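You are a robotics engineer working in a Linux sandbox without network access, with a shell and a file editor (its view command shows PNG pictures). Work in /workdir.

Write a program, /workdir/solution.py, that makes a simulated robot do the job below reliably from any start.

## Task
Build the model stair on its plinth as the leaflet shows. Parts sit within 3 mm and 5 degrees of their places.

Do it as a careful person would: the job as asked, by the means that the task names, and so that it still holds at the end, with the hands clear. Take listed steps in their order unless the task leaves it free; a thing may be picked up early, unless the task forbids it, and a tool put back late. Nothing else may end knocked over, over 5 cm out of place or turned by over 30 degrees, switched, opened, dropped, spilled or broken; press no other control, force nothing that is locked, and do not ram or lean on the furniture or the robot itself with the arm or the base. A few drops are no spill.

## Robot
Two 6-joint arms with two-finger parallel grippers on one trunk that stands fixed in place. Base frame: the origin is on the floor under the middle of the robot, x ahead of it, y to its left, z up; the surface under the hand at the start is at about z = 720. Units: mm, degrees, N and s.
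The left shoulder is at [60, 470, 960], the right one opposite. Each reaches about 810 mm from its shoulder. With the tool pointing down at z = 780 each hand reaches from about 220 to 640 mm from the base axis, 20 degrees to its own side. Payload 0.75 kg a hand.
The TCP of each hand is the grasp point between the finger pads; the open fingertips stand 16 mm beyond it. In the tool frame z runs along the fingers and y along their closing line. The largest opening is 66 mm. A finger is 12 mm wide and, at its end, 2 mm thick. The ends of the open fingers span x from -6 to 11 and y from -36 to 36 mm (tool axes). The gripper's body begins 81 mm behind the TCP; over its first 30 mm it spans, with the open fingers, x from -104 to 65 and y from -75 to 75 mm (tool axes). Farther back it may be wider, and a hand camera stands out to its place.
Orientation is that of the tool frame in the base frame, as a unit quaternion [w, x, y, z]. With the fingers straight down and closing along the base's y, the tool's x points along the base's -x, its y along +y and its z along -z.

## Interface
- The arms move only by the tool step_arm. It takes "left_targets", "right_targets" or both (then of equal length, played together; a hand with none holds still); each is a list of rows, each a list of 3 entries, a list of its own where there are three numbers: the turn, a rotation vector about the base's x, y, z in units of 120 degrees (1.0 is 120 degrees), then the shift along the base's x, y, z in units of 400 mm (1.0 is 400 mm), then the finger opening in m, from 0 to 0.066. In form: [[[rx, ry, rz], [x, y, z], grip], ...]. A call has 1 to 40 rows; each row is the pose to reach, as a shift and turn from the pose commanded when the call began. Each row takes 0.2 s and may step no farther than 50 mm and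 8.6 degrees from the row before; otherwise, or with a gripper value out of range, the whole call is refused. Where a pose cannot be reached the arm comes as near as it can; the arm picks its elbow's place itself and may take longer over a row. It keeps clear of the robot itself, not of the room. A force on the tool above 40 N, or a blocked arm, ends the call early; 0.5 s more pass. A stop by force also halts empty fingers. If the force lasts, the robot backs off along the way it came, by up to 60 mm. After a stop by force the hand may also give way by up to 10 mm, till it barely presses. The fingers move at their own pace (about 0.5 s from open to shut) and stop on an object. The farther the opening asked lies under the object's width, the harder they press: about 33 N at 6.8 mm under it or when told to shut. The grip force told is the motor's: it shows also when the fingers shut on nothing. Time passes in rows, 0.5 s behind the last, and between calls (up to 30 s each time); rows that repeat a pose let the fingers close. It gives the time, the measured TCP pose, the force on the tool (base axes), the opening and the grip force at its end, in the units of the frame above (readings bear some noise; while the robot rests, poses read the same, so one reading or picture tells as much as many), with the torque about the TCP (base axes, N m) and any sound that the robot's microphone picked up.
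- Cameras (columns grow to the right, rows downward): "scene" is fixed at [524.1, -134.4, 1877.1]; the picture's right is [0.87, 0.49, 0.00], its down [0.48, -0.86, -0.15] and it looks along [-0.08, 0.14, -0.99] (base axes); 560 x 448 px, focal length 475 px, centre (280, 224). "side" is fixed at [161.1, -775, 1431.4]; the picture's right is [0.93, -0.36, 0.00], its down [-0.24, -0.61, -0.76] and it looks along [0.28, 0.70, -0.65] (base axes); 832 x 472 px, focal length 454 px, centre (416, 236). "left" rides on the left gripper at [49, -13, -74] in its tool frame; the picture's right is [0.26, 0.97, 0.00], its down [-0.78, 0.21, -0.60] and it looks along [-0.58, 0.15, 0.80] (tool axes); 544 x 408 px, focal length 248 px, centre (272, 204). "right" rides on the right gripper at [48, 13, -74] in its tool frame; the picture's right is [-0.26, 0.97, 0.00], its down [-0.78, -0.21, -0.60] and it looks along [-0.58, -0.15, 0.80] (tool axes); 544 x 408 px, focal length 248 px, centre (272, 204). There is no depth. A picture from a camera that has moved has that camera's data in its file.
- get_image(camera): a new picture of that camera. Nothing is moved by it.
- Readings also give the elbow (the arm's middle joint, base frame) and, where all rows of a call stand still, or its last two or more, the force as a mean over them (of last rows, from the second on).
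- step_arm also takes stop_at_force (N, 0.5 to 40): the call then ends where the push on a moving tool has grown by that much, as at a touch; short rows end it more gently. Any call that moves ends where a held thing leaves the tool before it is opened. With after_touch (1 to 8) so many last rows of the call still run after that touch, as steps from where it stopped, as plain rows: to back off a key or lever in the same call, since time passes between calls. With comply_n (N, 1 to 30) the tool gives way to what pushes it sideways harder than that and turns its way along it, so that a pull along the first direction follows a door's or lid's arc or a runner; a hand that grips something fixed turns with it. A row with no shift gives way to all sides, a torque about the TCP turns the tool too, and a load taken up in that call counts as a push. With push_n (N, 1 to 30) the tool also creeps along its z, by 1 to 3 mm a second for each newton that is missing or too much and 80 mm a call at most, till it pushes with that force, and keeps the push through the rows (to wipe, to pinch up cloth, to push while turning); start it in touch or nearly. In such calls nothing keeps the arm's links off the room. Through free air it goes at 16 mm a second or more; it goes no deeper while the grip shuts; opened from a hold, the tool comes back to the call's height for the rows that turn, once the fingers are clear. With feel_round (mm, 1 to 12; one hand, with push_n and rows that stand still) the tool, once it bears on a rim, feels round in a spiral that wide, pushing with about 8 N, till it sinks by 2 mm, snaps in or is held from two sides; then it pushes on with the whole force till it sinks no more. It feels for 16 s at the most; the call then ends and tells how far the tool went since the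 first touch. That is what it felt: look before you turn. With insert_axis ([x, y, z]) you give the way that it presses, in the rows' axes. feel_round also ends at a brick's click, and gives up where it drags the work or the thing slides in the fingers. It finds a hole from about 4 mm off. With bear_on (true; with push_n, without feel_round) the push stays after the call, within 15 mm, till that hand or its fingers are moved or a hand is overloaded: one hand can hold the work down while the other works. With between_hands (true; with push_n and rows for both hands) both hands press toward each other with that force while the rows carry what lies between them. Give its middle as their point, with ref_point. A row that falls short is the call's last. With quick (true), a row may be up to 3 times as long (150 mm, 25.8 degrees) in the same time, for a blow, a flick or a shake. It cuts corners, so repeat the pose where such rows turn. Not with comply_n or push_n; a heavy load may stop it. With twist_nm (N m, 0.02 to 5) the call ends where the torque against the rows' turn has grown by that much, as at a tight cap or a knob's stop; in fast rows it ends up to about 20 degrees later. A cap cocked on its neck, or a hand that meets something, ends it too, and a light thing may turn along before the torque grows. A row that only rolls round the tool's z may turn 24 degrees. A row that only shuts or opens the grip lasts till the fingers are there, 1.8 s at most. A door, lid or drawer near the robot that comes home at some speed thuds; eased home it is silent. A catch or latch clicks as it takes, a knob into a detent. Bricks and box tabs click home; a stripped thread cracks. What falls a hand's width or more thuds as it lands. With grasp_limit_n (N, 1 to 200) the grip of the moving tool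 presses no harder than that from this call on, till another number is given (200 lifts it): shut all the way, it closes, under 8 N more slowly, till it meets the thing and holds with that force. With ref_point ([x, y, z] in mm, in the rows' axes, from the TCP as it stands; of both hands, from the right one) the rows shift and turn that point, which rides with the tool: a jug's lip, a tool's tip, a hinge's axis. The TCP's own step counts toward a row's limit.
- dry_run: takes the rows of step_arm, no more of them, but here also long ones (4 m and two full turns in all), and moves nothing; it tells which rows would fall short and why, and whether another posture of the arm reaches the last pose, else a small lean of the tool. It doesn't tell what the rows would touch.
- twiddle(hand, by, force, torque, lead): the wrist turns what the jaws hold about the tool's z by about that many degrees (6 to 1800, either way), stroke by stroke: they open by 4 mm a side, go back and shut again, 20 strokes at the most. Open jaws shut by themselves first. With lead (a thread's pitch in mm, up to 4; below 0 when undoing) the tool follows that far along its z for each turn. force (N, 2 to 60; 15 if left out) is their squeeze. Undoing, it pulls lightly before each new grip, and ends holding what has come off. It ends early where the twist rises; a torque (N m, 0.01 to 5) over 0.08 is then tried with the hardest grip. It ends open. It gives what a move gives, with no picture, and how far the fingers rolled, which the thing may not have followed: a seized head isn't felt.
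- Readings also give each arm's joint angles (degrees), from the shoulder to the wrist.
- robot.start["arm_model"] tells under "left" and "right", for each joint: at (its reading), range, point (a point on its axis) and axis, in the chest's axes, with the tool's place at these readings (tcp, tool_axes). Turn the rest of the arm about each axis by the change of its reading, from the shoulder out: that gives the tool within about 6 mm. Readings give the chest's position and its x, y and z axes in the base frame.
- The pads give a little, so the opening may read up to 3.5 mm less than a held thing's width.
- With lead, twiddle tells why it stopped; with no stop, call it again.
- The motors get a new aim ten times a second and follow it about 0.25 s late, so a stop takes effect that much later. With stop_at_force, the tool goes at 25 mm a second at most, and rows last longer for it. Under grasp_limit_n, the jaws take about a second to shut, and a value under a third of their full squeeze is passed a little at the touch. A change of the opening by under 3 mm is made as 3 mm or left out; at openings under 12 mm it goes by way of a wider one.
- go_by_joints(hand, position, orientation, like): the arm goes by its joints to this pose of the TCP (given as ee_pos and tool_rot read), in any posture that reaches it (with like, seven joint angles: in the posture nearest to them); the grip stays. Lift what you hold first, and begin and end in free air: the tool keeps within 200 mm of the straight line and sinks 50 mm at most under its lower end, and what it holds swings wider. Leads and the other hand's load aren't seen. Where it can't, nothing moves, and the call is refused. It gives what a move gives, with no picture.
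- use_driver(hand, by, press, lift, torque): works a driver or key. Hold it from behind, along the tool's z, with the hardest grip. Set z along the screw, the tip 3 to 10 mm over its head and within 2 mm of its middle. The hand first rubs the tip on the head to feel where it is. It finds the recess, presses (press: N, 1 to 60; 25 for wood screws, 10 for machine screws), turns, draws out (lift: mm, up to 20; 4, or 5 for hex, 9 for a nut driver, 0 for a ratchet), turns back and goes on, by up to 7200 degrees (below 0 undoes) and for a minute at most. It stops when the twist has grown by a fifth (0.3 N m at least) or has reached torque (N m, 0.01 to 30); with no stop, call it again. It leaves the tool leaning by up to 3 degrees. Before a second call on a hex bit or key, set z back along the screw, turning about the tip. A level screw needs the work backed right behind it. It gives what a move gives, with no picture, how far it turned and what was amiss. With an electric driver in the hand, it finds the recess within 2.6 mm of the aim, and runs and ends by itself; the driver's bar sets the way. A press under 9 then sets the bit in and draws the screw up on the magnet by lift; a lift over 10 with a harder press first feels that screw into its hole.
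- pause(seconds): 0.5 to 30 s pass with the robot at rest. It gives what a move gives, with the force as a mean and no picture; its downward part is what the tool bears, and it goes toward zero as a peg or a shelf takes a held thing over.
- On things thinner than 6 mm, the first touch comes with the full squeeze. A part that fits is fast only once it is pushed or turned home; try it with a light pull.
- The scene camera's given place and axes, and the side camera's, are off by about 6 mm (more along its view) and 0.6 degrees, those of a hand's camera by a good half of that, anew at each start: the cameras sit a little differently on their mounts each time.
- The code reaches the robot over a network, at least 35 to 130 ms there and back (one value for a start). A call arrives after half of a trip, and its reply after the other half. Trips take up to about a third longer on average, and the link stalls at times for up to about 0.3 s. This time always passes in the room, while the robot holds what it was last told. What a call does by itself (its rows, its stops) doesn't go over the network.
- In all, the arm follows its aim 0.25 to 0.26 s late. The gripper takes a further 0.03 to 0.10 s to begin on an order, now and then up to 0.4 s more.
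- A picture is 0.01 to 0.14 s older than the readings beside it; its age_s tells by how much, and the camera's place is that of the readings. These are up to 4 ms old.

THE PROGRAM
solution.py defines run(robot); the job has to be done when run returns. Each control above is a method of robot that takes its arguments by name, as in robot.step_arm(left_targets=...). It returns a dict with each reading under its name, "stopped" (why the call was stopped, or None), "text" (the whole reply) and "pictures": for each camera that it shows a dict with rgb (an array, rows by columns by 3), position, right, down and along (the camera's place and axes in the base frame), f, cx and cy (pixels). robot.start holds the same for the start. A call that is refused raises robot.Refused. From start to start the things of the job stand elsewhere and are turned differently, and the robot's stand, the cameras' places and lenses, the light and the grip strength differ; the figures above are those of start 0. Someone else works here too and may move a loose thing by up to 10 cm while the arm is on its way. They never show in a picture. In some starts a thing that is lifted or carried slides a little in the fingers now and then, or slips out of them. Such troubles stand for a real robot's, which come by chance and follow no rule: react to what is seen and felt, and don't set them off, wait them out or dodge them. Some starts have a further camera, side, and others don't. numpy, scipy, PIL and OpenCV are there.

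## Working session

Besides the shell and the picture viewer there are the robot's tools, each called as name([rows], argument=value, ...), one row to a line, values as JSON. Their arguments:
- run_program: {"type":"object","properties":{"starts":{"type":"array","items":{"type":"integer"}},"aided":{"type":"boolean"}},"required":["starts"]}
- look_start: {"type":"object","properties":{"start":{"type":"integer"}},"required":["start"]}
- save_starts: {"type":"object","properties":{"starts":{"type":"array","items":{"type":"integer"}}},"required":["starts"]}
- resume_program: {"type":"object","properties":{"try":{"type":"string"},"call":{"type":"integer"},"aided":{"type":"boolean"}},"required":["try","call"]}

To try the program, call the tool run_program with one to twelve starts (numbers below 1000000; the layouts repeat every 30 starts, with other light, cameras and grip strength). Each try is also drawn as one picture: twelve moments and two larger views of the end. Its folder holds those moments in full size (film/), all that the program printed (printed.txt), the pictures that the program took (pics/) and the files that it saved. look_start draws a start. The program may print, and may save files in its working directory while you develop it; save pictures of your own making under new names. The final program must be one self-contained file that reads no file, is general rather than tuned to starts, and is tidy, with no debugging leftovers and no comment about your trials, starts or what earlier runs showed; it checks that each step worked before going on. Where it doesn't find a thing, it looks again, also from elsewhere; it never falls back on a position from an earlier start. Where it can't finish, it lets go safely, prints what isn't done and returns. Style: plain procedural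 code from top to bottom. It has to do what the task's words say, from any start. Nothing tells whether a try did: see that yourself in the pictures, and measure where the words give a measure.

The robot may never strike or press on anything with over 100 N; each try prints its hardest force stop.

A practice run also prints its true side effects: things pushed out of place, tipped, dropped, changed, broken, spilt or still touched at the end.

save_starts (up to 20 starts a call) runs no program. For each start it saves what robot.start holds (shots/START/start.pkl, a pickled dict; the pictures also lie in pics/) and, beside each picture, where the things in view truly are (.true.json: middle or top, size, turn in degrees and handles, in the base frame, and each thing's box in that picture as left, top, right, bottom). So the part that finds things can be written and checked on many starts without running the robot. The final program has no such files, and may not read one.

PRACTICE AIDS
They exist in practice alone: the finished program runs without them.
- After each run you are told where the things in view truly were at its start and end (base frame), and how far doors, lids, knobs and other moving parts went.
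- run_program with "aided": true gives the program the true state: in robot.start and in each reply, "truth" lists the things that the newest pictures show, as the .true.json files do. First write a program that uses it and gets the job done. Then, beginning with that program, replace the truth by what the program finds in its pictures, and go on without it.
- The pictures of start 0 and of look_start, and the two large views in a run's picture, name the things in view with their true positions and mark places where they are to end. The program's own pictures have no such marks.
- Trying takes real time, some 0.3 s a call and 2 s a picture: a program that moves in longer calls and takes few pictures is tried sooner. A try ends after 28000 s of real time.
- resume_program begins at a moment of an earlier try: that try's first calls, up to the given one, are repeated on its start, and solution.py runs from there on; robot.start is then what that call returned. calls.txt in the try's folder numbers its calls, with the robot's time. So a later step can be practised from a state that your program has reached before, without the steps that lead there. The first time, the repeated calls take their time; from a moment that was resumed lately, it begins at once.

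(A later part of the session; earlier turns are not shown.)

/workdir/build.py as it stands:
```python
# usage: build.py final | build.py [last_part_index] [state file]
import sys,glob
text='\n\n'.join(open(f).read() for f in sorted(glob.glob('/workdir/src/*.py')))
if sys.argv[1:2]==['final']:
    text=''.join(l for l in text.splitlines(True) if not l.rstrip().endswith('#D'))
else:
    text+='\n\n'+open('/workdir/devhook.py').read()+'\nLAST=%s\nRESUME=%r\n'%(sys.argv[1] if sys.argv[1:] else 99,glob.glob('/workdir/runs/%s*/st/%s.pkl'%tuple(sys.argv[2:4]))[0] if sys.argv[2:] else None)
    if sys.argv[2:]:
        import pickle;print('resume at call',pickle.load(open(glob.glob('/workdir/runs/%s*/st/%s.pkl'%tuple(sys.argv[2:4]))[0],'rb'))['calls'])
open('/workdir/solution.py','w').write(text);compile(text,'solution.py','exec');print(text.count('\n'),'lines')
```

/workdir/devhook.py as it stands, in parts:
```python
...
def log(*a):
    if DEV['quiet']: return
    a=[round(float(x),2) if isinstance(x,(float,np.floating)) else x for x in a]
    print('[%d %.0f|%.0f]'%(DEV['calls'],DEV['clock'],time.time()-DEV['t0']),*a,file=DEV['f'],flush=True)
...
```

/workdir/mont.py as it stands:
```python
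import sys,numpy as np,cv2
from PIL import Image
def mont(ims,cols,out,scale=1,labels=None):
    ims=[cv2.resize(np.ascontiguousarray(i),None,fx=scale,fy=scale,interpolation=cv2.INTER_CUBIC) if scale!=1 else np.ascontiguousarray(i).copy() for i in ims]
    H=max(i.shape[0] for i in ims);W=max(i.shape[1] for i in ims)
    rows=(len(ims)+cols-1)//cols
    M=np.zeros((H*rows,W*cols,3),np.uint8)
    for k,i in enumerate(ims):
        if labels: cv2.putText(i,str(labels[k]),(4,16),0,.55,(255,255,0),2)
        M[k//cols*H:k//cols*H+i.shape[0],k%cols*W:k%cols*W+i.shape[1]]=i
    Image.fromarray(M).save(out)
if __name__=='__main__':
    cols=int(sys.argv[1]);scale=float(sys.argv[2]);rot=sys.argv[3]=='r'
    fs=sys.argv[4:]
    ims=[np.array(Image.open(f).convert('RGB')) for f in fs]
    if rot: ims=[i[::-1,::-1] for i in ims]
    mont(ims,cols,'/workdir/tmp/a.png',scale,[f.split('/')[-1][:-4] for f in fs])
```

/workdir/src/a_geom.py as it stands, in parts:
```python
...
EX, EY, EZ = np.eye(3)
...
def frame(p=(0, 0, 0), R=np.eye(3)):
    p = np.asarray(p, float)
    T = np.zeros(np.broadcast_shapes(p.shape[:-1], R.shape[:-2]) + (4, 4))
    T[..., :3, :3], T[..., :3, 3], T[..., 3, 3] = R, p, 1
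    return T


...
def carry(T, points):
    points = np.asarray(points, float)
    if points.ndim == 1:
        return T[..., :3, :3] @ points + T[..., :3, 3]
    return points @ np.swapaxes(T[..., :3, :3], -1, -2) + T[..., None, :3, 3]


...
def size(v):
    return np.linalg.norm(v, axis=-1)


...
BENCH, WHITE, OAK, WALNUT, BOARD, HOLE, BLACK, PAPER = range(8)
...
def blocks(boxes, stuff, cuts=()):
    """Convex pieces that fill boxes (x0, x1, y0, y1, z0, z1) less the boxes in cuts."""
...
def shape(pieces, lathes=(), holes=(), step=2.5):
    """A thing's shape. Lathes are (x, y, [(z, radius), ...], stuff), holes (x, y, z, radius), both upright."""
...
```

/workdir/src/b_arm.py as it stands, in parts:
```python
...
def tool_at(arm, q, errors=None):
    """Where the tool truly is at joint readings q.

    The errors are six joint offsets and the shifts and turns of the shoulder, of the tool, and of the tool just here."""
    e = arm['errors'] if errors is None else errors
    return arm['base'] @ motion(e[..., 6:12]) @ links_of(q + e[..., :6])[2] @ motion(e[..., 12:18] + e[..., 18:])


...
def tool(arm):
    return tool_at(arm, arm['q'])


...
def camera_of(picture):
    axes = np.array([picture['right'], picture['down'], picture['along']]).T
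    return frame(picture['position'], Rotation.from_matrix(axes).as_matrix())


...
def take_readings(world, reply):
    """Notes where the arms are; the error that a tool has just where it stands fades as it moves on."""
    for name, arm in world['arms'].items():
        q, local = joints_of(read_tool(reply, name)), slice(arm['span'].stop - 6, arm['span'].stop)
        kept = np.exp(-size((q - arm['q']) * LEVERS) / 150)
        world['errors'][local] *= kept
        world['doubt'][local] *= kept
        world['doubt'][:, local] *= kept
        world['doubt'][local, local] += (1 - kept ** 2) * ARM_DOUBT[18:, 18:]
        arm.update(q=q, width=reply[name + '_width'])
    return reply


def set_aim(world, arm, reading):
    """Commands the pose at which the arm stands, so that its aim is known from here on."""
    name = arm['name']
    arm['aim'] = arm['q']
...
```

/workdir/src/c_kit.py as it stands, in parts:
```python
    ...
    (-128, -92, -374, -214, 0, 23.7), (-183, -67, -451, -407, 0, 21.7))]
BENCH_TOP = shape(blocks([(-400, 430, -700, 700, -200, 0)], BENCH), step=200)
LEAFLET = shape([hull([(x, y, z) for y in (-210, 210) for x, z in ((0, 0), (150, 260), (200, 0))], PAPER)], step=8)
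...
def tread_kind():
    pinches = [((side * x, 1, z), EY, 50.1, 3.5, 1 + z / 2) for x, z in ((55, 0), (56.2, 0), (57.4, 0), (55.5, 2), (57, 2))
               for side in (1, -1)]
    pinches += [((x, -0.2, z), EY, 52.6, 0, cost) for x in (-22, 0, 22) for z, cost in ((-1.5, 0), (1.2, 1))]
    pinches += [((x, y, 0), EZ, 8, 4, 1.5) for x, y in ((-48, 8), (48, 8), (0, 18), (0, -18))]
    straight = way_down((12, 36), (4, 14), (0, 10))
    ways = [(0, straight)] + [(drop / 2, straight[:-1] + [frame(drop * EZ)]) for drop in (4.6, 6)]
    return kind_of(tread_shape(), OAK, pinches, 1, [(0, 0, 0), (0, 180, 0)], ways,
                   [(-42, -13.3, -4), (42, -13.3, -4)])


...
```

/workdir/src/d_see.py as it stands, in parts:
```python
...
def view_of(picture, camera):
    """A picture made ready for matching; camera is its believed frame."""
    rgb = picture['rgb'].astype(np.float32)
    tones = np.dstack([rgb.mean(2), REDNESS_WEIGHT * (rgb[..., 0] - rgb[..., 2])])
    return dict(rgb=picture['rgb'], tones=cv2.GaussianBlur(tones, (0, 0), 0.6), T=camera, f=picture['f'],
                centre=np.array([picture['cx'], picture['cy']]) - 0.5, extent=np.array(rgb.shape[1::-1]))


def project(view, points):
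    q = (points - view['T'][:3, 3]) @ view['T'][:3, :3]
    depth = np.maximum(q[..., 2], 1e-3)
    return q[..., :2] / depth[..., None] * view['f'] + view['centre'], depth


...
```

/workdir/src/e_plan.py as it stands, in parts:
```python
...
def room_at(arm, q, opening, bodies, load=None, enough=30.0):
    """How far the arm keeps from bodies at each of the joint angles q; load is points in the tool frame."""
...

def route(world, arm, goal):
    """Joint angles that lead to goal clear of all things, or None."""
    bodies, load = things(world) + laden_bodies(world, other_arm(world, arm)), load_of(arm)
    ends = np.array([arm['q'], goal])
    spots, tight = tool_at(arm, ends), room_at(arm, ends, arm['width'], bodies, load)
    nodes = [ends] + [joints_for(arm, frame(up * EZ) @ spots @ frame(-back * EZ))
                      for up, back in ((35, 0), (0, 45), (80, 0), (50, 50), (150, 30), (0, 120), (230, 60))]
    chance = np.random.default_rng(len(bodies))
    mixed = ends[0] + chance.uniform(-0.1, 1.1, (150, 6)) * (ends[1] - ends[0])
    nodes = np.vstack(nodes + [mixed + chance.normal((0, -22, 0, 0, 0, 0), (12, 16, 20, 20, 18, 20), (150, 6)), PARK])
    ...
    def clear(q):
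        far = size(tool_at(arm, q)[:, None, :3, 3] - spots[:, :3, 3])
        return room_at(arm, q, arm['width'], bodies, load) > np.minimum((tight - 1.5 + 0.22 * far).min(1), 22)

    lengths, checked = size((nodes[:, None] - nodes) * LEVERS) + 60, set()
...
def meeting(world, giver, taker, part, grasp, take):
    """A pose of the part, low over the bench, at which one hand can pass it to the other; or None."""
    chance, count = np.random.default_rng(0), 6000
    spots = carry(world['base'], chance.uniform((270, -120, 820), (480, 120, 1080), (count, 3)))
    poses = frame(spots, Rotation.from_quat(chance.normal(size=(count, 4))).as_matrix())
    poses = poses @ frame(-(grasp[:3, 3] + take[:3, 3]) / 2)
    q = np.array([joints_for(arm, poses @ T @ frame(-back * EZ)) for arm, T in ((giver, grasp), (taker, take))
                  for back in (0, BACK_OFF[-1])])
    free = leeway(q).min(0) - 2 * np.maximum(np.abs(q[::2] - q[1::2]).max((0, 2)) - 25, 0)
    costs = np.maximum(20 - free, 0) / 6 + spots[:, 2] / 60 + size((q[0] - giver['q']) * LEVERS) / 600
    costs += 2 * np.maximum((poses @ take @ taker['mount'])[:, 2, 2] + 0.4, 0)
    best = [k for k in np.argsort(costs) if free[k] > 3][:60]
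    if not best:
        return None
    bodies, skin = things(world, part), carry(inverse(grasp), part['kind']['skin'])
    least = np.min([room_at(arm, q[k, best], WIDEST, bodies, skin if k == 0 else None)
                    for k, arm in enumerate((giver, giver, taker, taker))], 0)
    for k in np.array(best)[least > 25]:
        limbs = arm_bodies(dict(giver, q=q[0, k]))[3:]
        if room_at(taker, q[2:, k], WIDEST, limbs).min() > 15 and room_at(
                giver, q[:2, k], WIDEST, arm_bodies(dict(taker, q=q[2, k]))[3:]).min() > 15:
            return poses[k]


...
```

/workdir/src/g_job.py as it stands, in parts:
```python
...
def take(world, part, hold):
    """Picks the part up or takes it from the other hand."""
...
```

View /workdir/runs/022_start0/film.png

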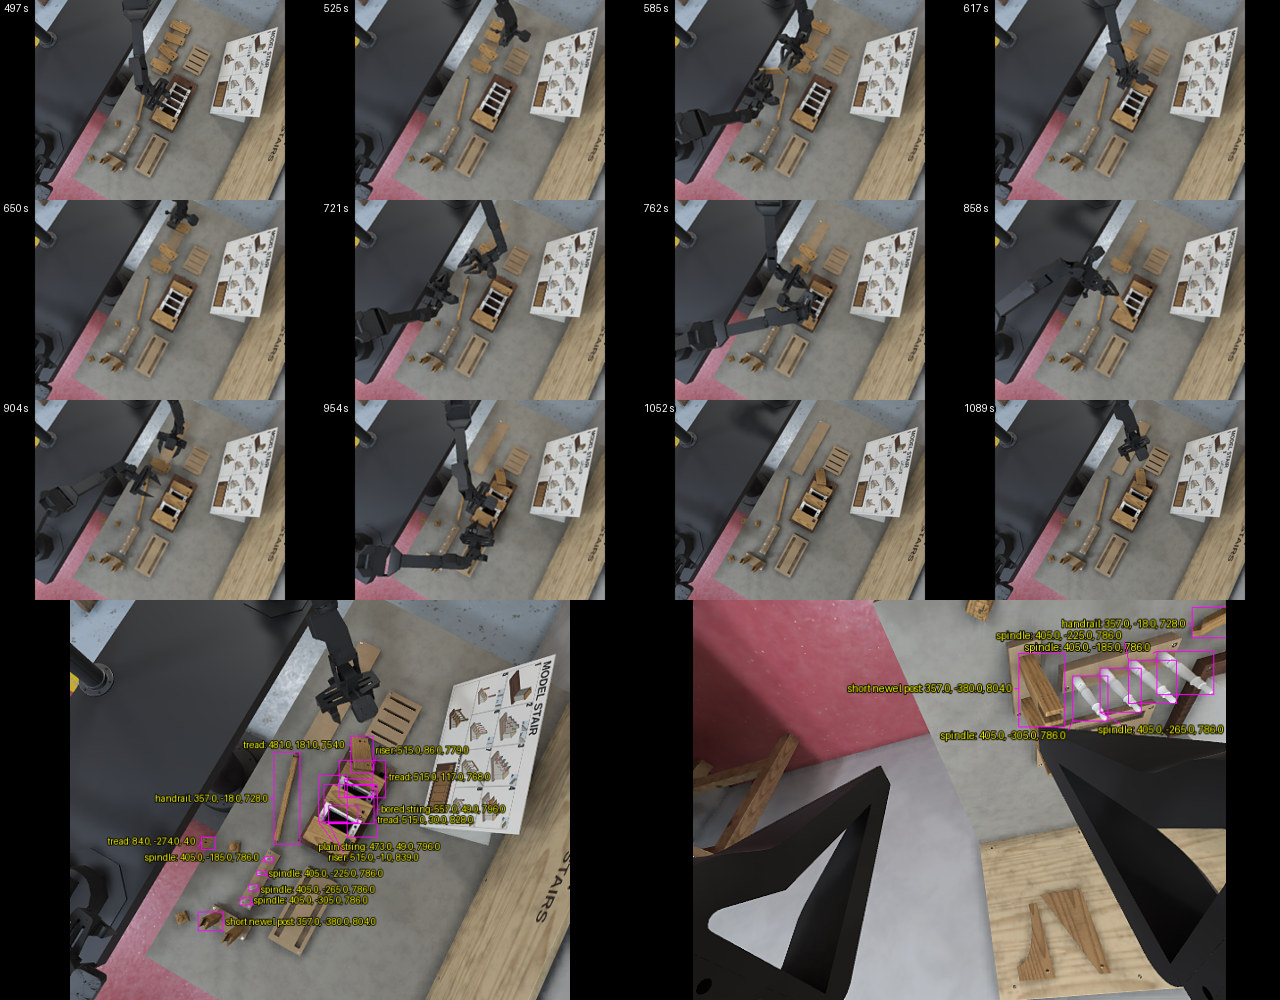

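```bash
cd /workdir && ls runs/022*/film runs/022*/pics | head -60; sed -n '336,360p' runs/022*/calls.txt | tr '\n' ';'; echo; sed -n '336,360p' runs/021*/calls.txt | tr '\n' ';'; python3 - <<'E'
import glob,cv2,numpy as np
from mont import mont
fs=sorted(glob.glob('runs/022*/film/*'))
print(fs)
E
```

```text
runs/022_start0/film:
00_497s.png
01_525s.png
02_585s.png
03_617s.png
04_650s.png
05_721s.png
06_762s.png
07_858s.png
08_904s.png
09_954s.png
10_1052s.png
11_1089s.png

runs/022_start0/pics:
485_left.json
485_left.png
489_left.json
489_left.png
492_left.json
492_left.png
498_left.json
498_left.png
503_left.json
503_left.png
504_right.json
504_right.png
507_left.json
507_left.png
508_right.json
508_right.png
511_left.json
511_left.png
512_right.json
512_right.png
515_left.json
515_left.png
516_right.json
516_right.png
520_left.json
520_left.png
521_right.json
521_right.png
524_right.json
524_right.png
527_left.json
527_left.png
529_scene.json
529_scene.png
531_left.json
531_left.png
534_left.json
534_left.png
538_left.json
538_left.png
541_right.json
541_right.png
543_scene.json
543_scene.png
545_left.json
336 694.0 s get_image;337 702.9 s step_arm;338 703.9 s step_arm;339 707.5 s step_arm;340 708.8 s step_arm;341 713.9 s step_arm;342 714.0 s get_image;343 716.0 s step_arm;344 716.2 s get_image;345 718.1 s step_arm;346 719.8 s step_arm;347 721.4 s step_arm;348 723.1 s step_arm;349 724.8 s step_arm;350 726.4 s step_arm;351 729.1 s step_arm;352 729.2 s get_image;353 737.0 s step_arm;354 746.3 s step_arm;355 747.6 s step_arm;356 755.5 s step_arm;357 755.6 s get_image;358 755.8 s get_image;359 759.1 s step_arm;360 759.2 s get_image;
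336 693.8 s get_image;337 702.6 s step_arm;338 703.6 s step_arm;339 707.2 s step_arm;340 708.5 s step_arm;341 713.6 s step_arm;342 713.7 s get_image;343 715.7 s step_arm;344 715.9 s get_image;345 717.8 s step_arm;346 719.5 s step_arm;347 721.1 s step_arm;348 722.8 s step_arm;349 724.3 s step_arm;350 725.7 s step_arm;351 728.4 s step_arm;352 728.5 s get_image;353 736.3 s step_arm;354 745.6 s step_arm;355 746.9 s step_arm;356 754.8 s step_arm;357 754.9 s get_image;358 755.1 s get_image;359 758.4 s step_arm;360 758.5 s get_image;['runs/022_start0/film/00_497s.png', 'runs/022_start0/film/01_525s.png', 'runs/022_start0/film/02_585s.png', 'runs/022_start0/film/03_617s.png', 'runs/022_start0/film/04_650s.png', 'runs/022_start0/film/05_721s.png', 'runs/022_start0/film/06_762s.png', 'runs/022_start0/film/07_858s.png', 'runs/022_start0/film/08_904s.png', 'runs/022_start0/film/09_954s.png', 'runs/022_start0/film/10_1052s.png', 'runs/022_start0/film/11_1089s.png']
```

```bash
cd /workdir && python3 - <<'E'
import glob,cv2,numpy as np
from mont import mont
from PIL import Image
ims=[np.array(Image.open('runs/022_start0/film/'+f).convert('RGB')) for f in ['04_650s.png','05_721s.png','06_762s.png','07_858s.png']]
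ims=[cv2.resize(i[40:400,60:420],None,fx=2,fy=2,interpolation=cv2.INTER_CUBIC) for i in ims]
mont(ims,2,'tmp/a.png')
E
```

```text
(no output)
```

View /workdir/tmp/a.png

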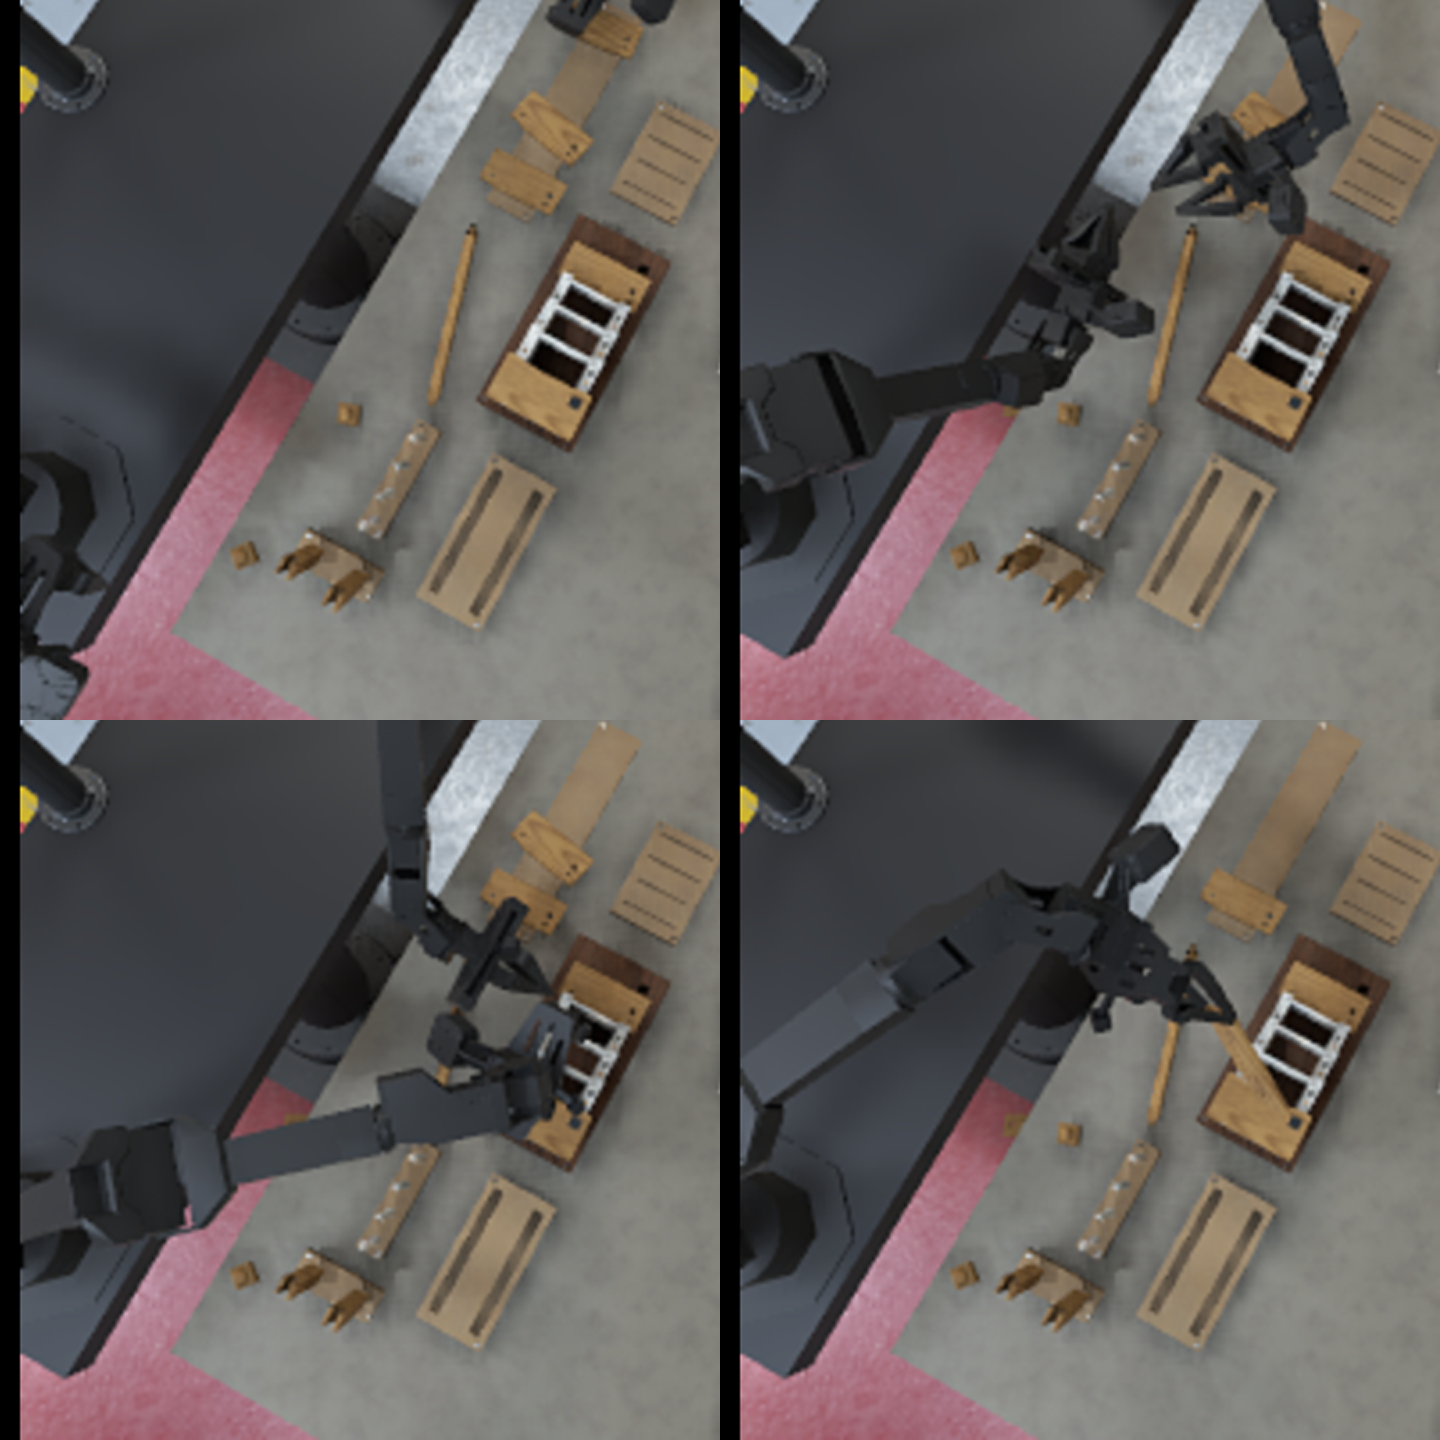

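```bash
cd /workdir && cat tmp/off.py | head -60; ls shots | tr '\n' ' '
```

```text
import sys;sys.path.insert(0,'/workdir')
from dev import *
import json
DXY={}
for ks,d in (((0,1,9,26),(0,0)),((2,11,13,28),(-50,-100)),((3,),(100,-50)),((4,10),(50,-100)),((5,15),(-50,-150)),((6,19,21,24,29),(-50,50)),((7,),(0,-150)),((8,12,25),(50,-50)),((14,18),(50,0)),((16,23),(0,-100)),((17,),(-50,0)),((20,27),(-50,-50)),((22,),(0,-50))):
    for k in ks: DXY[k]=d
PARTS=parts_list()
def truth(k):
    d={}
    for f in glob.glob(f'shots/{k}/pics/*.true.json'):
        for t in json.load(open(f))['things']: d[(t['name'],tuple(t['centre']))]=t
    return list(d.values())
def world_of(k):
    s=pickle.load(open(f'shots/{k}/start.pkl','rb'));dx,dy=DXY[k]
    base=frame((-515-dx,-49-dy,-720))
    w=dict(base=base,arms={n:new_arm(s,n,base) for n in SHOULDERS},parts=[dict(p) for p in PARTS],fixed=[(f,np.eye(4)) for f in [PLINTH]+RACKS],furniture=[(BENCH_TOP,np.eye(4)),(STAND,base),(LEAFLET,frame((160,220,0)))])
    for a in w['arms'].values(): a['q']=PARK.copy()
    tr=truth(k)
    T=lambda t,z:base@frame(np.r_[t['centre'][:2],z])@spin(EZ,t['yaw']+90)
    for p,t in zip(w['parts'][6:10],sorted([t for t in tr if t['name']=='tread'],key=lambda t:t['centre'][1])): p['T']=T(t,732)
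    for i,p in enumerate(w['parts'][6:10]):
        if p['T'] is None: p['T']=frame((-163,141+83*i,12))
    r=[t for t in tr if t['name']=='handrail'];w['parts'][16]['T']=T(r[0],720) if r else frame((-160,-60,0))
    w['parts'][17]['T']=frame((-212,-254,0))@spin(EZ,22);w['parts'][18]['T']=frame((-235,-469,0))
    return w
def desc(g): return 'at %s dir %s cl %s'%(carry(g,[PAD,0,13]).round(0),g[:3,2].round(1),g[:3,1].round(0))
if __name__=='__main__':
  print([(p['name'],len(p['kind']['grasps'])) for p in PARTS])
  for k in map(int,sys.argv[1:]):
    w=world_of(k);line=[];t0=time.time();V=len(sys.argv)<4
    for p in w['parts']:
        t=time.time();c,cost=plan(w,p)
        if c is None: line.append('NONE:'+p['name'])
        else:
            a,g,wd,_=c[-1];pc,way=place_costs(w,a,p,p['kind']['turns']@g,np.full(len(p['kind']['turns']),wd))
            if V: print(p['name'],'%.1fs'%(time.time()-t),' -> '.join(h[0]['name'][0]+' '+desc(h[1]) for h in c),'end %.1f way %d'%(pc.min(),way[pc.argmin()]))
            line.append(''.join(h[0]['name'][0] for h in c)+'%.0f'%(cost-5*len(c)+5))
        p['T']=p['place']
    print(k,DXY[k],' '.join(line),'%.0fs'%(time.time()-t0),flush=True)
def why(w,arm,part,poses,slack,top=8,sel=None):
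    kind=part['kind'];grasps,widths=kind['grasps'],kind['widths']
    if sel is not None: grasps,widths=grasps[sel],widths[sel]
    held=poses[-1]@grasps
    frames=[held]+[held@frame(-b*EZ) for b in BACK_OFF[::-1]]+[p@grasps for p in poses[:-1]]
    q=joints_for(arm,np.array(frames));free=leeway(q).min(0);ok=np.flatnonzero((free>-3)&(np.abs(q-q[0]).max((0,2))<45))
    print(part['name'],arm['name'],'reach ok',len(ok))
    if not len(ok): return
    B=things(w,part)
    r=np.array([room_at(arm,q[k,ok],opening_for(widths[ok],slack) if k<4 else widths[ok]+2,B,enough=8.) for k in range(len(q))])
    for i in np.argsort(-r.min(0))[:top]:
        k=r[:,i].argmin();qq=q[k,ok[i]][None];op=opening_for(widths[ok[i]],slack) if k<4 else widths[ok[i]]+2
        rb=[room_at(arm,qq,op,[b],enough=8.)[0] for b in B];fr=room(carry(tool_at(arm,qq),finger_points(op)),0,B,8.)[0]
        print('  ',desc(grasps[ok[i]]),'camup' if held[ok[i]][2,0]>0 else 'camdn','free %.0f'%free[ok[i]],r[:,i].round(1),'body',np.argmin(rb),'fing %.1f'%fr)
0 1 10 11 12 13 14 15 16 17 18 19 2 20 21 22 23 24 25 26 27 28 29 3 4 5 6 7 8 9 
```

```bash
cd /workdir && cat > tmp/top.py <<'E'
import sys;sys.path.insert(0,'/workdir')
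from dev import *
DXY={}
for ks,d in (((0,1,9,26),(0,0)),((2,11,13,28),(-50,-100)),((3,),(100,-50)),((4,10),(50,-100)),((5,15),(-50,-150)),((6,19,21,24,29),(-50,50)),((7,),(0,-150)),((8,12,25),(50,-50)),((14,18),(50,0)),((16,23),(0,-100)),((17,),(-50,0)),((20,27),(-50,-50)),((22,),(0,-50))):
    for k in ks: DXY[k]=d
ims=[]
for k in map(int,sys.argv[1:]):
    s=pickle.load(open(f'shots/{k}/start.pkl','rb'));dx,dy=DXY[k];pic=s['pictures']['scene']
    v=view_of(pic,frame((-515-dx,-49-dy,-720))@camera_of(pic))
    X,Y=np.meshgrid(np.arange(-400,450,2.),np.arange(700,-700,-2.))
    px=project(v,np.dstack([X,Y,0*X]))[0].astype(np.float32)
    im=cv2.remap(pic['rgb'],px,None,cv2.INTER_LINEAR)
    for x in range(-300,450,100): cv2.line(im,((x+400)//2,0),((x+400)//2,700),(0,255,255) if x else (255,0,0),1)
    for y in range(-600,700,200): cv2.line(im,(0,(700-y)//2),(425,(700-y)//2),(0,255,255) if y else (255,0,0),1)
    cv2.putText(im,str(k)+str(DXY[k]),(4,14),0,.5,(255,255,0),1);ims.append(im)
mont(ims,4,'tmp/a.png')
E
OMP_NUM_THREADS=1 python3 tmp/top.py 0 2 3 4 5 6 11 26
```

```text
(no output)
```

View /workdir/tmp/a.png

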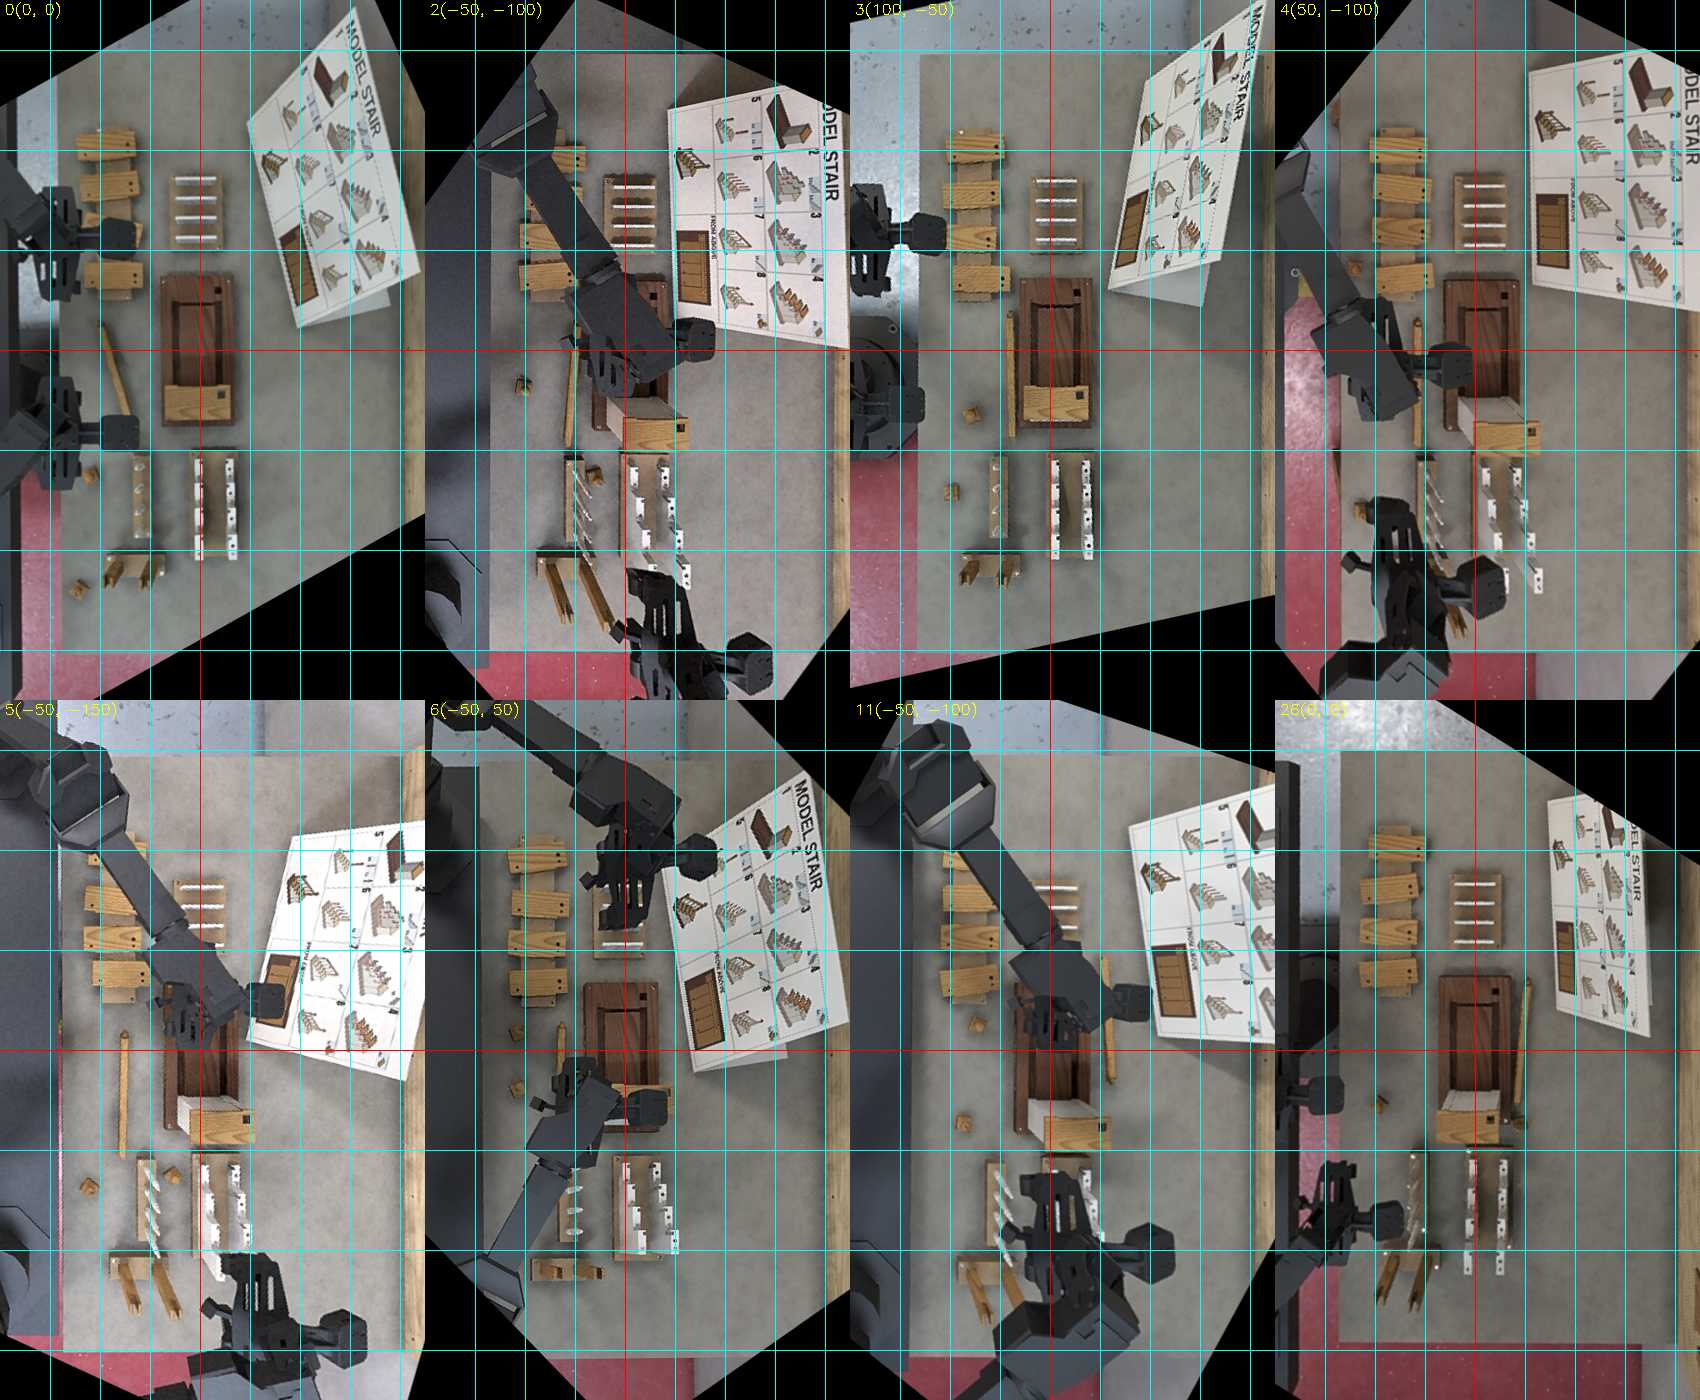

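```bash
cd /workdir && python3 - <<'E'
p='src/c_kit.py';s=open(p).read()
s=s.replace("pinches += [((x, -0.2, z), EY, 52.6, 0, cost) for x in (-22, 0, 22) for z, cost in ((-1.5, 0), (1.2, 1))]","pinches += [((x, -0.2, 0), EY, 52.6, beyond, (beyond < 4) / 2) for x in (-22, 0, 22) for beyond in (2.5, 6)]")
s=s.replace("BENCH_TOP = shape(blocks([(-400, 430, -700, 700, -200, 0)], BENCH), step=200)","BENCH_TOP = shape(blocks([(-275, 410, -600, 600, -200, 0)], BENCH), step=200)")
open(p,'w').write(s)
p='src/e_plan.py';s=open(p).read()
s=s.replace("""    spots = carry(world['base'], chance.uniform((270, -120, 820), (480, 120, 1080), (count, 3)))
    poses = frame(spots, Rotation.from_quat(chance.normal(size=(count, 4))).as_matrix())
    poses = poses @ frame(-(grasp[:3, 3] + take[:3, 3]) / 2)
""","""    spots = chance.uniform((-190, -130, 60), (20, 130, 330), (count, 3)) + world['base'][1, 3] * EY
    poses = frame(spots, Rotation.from_quat(chance.normal(size=(count, 4))).as_matrix()) @ frame(-part['kind']['middle'])
""")
s=s.replace("""        far = size(tool_at(arm, q)[:, None, :3, 3] - spots[:, :3, 3])
        return room_at(arm, q, arm['width'], bodies, load) > np.minimum((tight - 1.5 + 0.22 * far).min(1), 22)
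""","""        T = tool_at(arm, q)
        far = size(T[:, None, :3, 3] - spots[:, :3, 3])
        over_bench = True if load is None else inland(carry(T, load.mean(0))) > min(inland(carry(spots, load.mean(0))).min() - 10, 80)
        return over_bench & (room_at(arm, q, arm['width'], bodies, load) > np.minimum((tight - 1.5 + 0.22 * far).min(1), 22))
""")
s=s.replace('''def route(world, arm, goal):''','''def inland(points):
    """How far points lie within the bench's edges."""
    return np.minimum(points - BENCH_TOP['low'], BENCH_TOP['high'] - points)[..., :2].min(-1)


def route(world, arm, goal):''')
s=s.replace('"""Joint angles that lead to goal clear of all things, or None."""','"""Joint angles that lead to goal clear of all things and keep a load over the bench, or None."""')
open(p,'w').write(s)
p='src/b_arm.py';s=open(p).read()
s=s.replace("""        arm.update(q=q, width=reply[name + '_width'])
""","""        arm.update(q=q, width=reply[name + '_width'])
        part = arm['held']
        if part and arm['opening'] == 0 and arm['width'] < 0.4 * part['width']:
            log('LOST', part['name'], arm['width'], (tool(arm) @ part['T'])[:3, 3])  #D
            part.update(T=None, holder=None)
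            arm['held'] = None
""")
open(p,'w').write(s)
E
python3 build.py 15 020 tread_1
```

```text
resume at call 246
1659 lines
```

resume_program(try="020_start0", call=246)

```text
start 0: the program ran to its end; ended at 1539 s after 509 calls; force stops 0; side effects: none; picture: runs/023_start0/film.png
truly, at the start (base frame, mm): plain string middle [515.0, -260.0, 790.0], turned -90.0 degrees; bored string middle [575.0, -260.0, 790.0], turned -90.0 degrees; riser middle [515.0, 372.0, 739.0], turned -90.0 degrees; tread middle [340.0, 444.0, 732.0], turned -86.0 degrees; spindle middle [405.0, -185.0, 786.0], turned -90.0 degrees; riser middle [515.0, 334.0, 739.0], turned -90.0 degrees; tread middle [345.0, 366.0, 732.0], turned -84.0 degrees; spindle middle [405.0, -225.0, 786.0], turned -90.0 degrees; riser middle [515.0, 296.0, 739.0], turned -90.0 degrees; tread middle [350.0, 278.0, 732.0], turned -103.0 degrees; spindle middle [405.0, -265.0, 786.0], turned -90.0 degrees; riser middle [515.0, 258.0, 739.0], turned -90.0 degrees; tread middle [352.0, 190.0, 732.0], turned -90.0 degrees; spindle middle [405.0, -305.0, 786.0], turned -90.0 degrees; handrail middle [357.0, -18.0, 728.0], turned -74.0 degrees; short newel post middle [357.0, -380.0, 804.0], turned -90.0 degrees
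truly, at the end (base frame, mm): plain string middle [473.0, 49.0, 796.0], turned -90.0 degrees; bored string middle [557.0, 49.0, 796.0], turned -90.0 degrees; riser middle [515.0, -1.0, 839.0], turned -90.0 degrees; tread middle [516.0, 73.0, 798.0], turned -90.0 degrees; spindle middle [557.0, 118.0, 814.0], turned -52.0 degrees; riser middle [515.0, 43.0, 809.0], turned -90.0 degrees; tread middle [516.0, 117.0, 768.0], turned -90.0 degrees; spindle middle [557.0, 74.0, 844.0], turned -12.0 degrees; tread middle [516.0, 30.0, 828.0], turned -90.0 degrees; spindle middle [557.0, 30.0, 874.0], turned -12.0 degrees; tread middle [515.0, -14.0, 858.0], turned -91.0 degrees; spindle middle [557.0, -15.0, 904.0], turned -150.0 degrees; handrail middle [357.0, -18.0, 728.0], turned -74.0 degrees; short newel post middle [557.0, 158.0, 804.0], turned -90.0 degrees; newel cap middle [303.0, -205.0, 737.0], turned -158.0 degrees; tall newel post middle [557.0, -56.0, 933.0], turned -91.0 degrees
```

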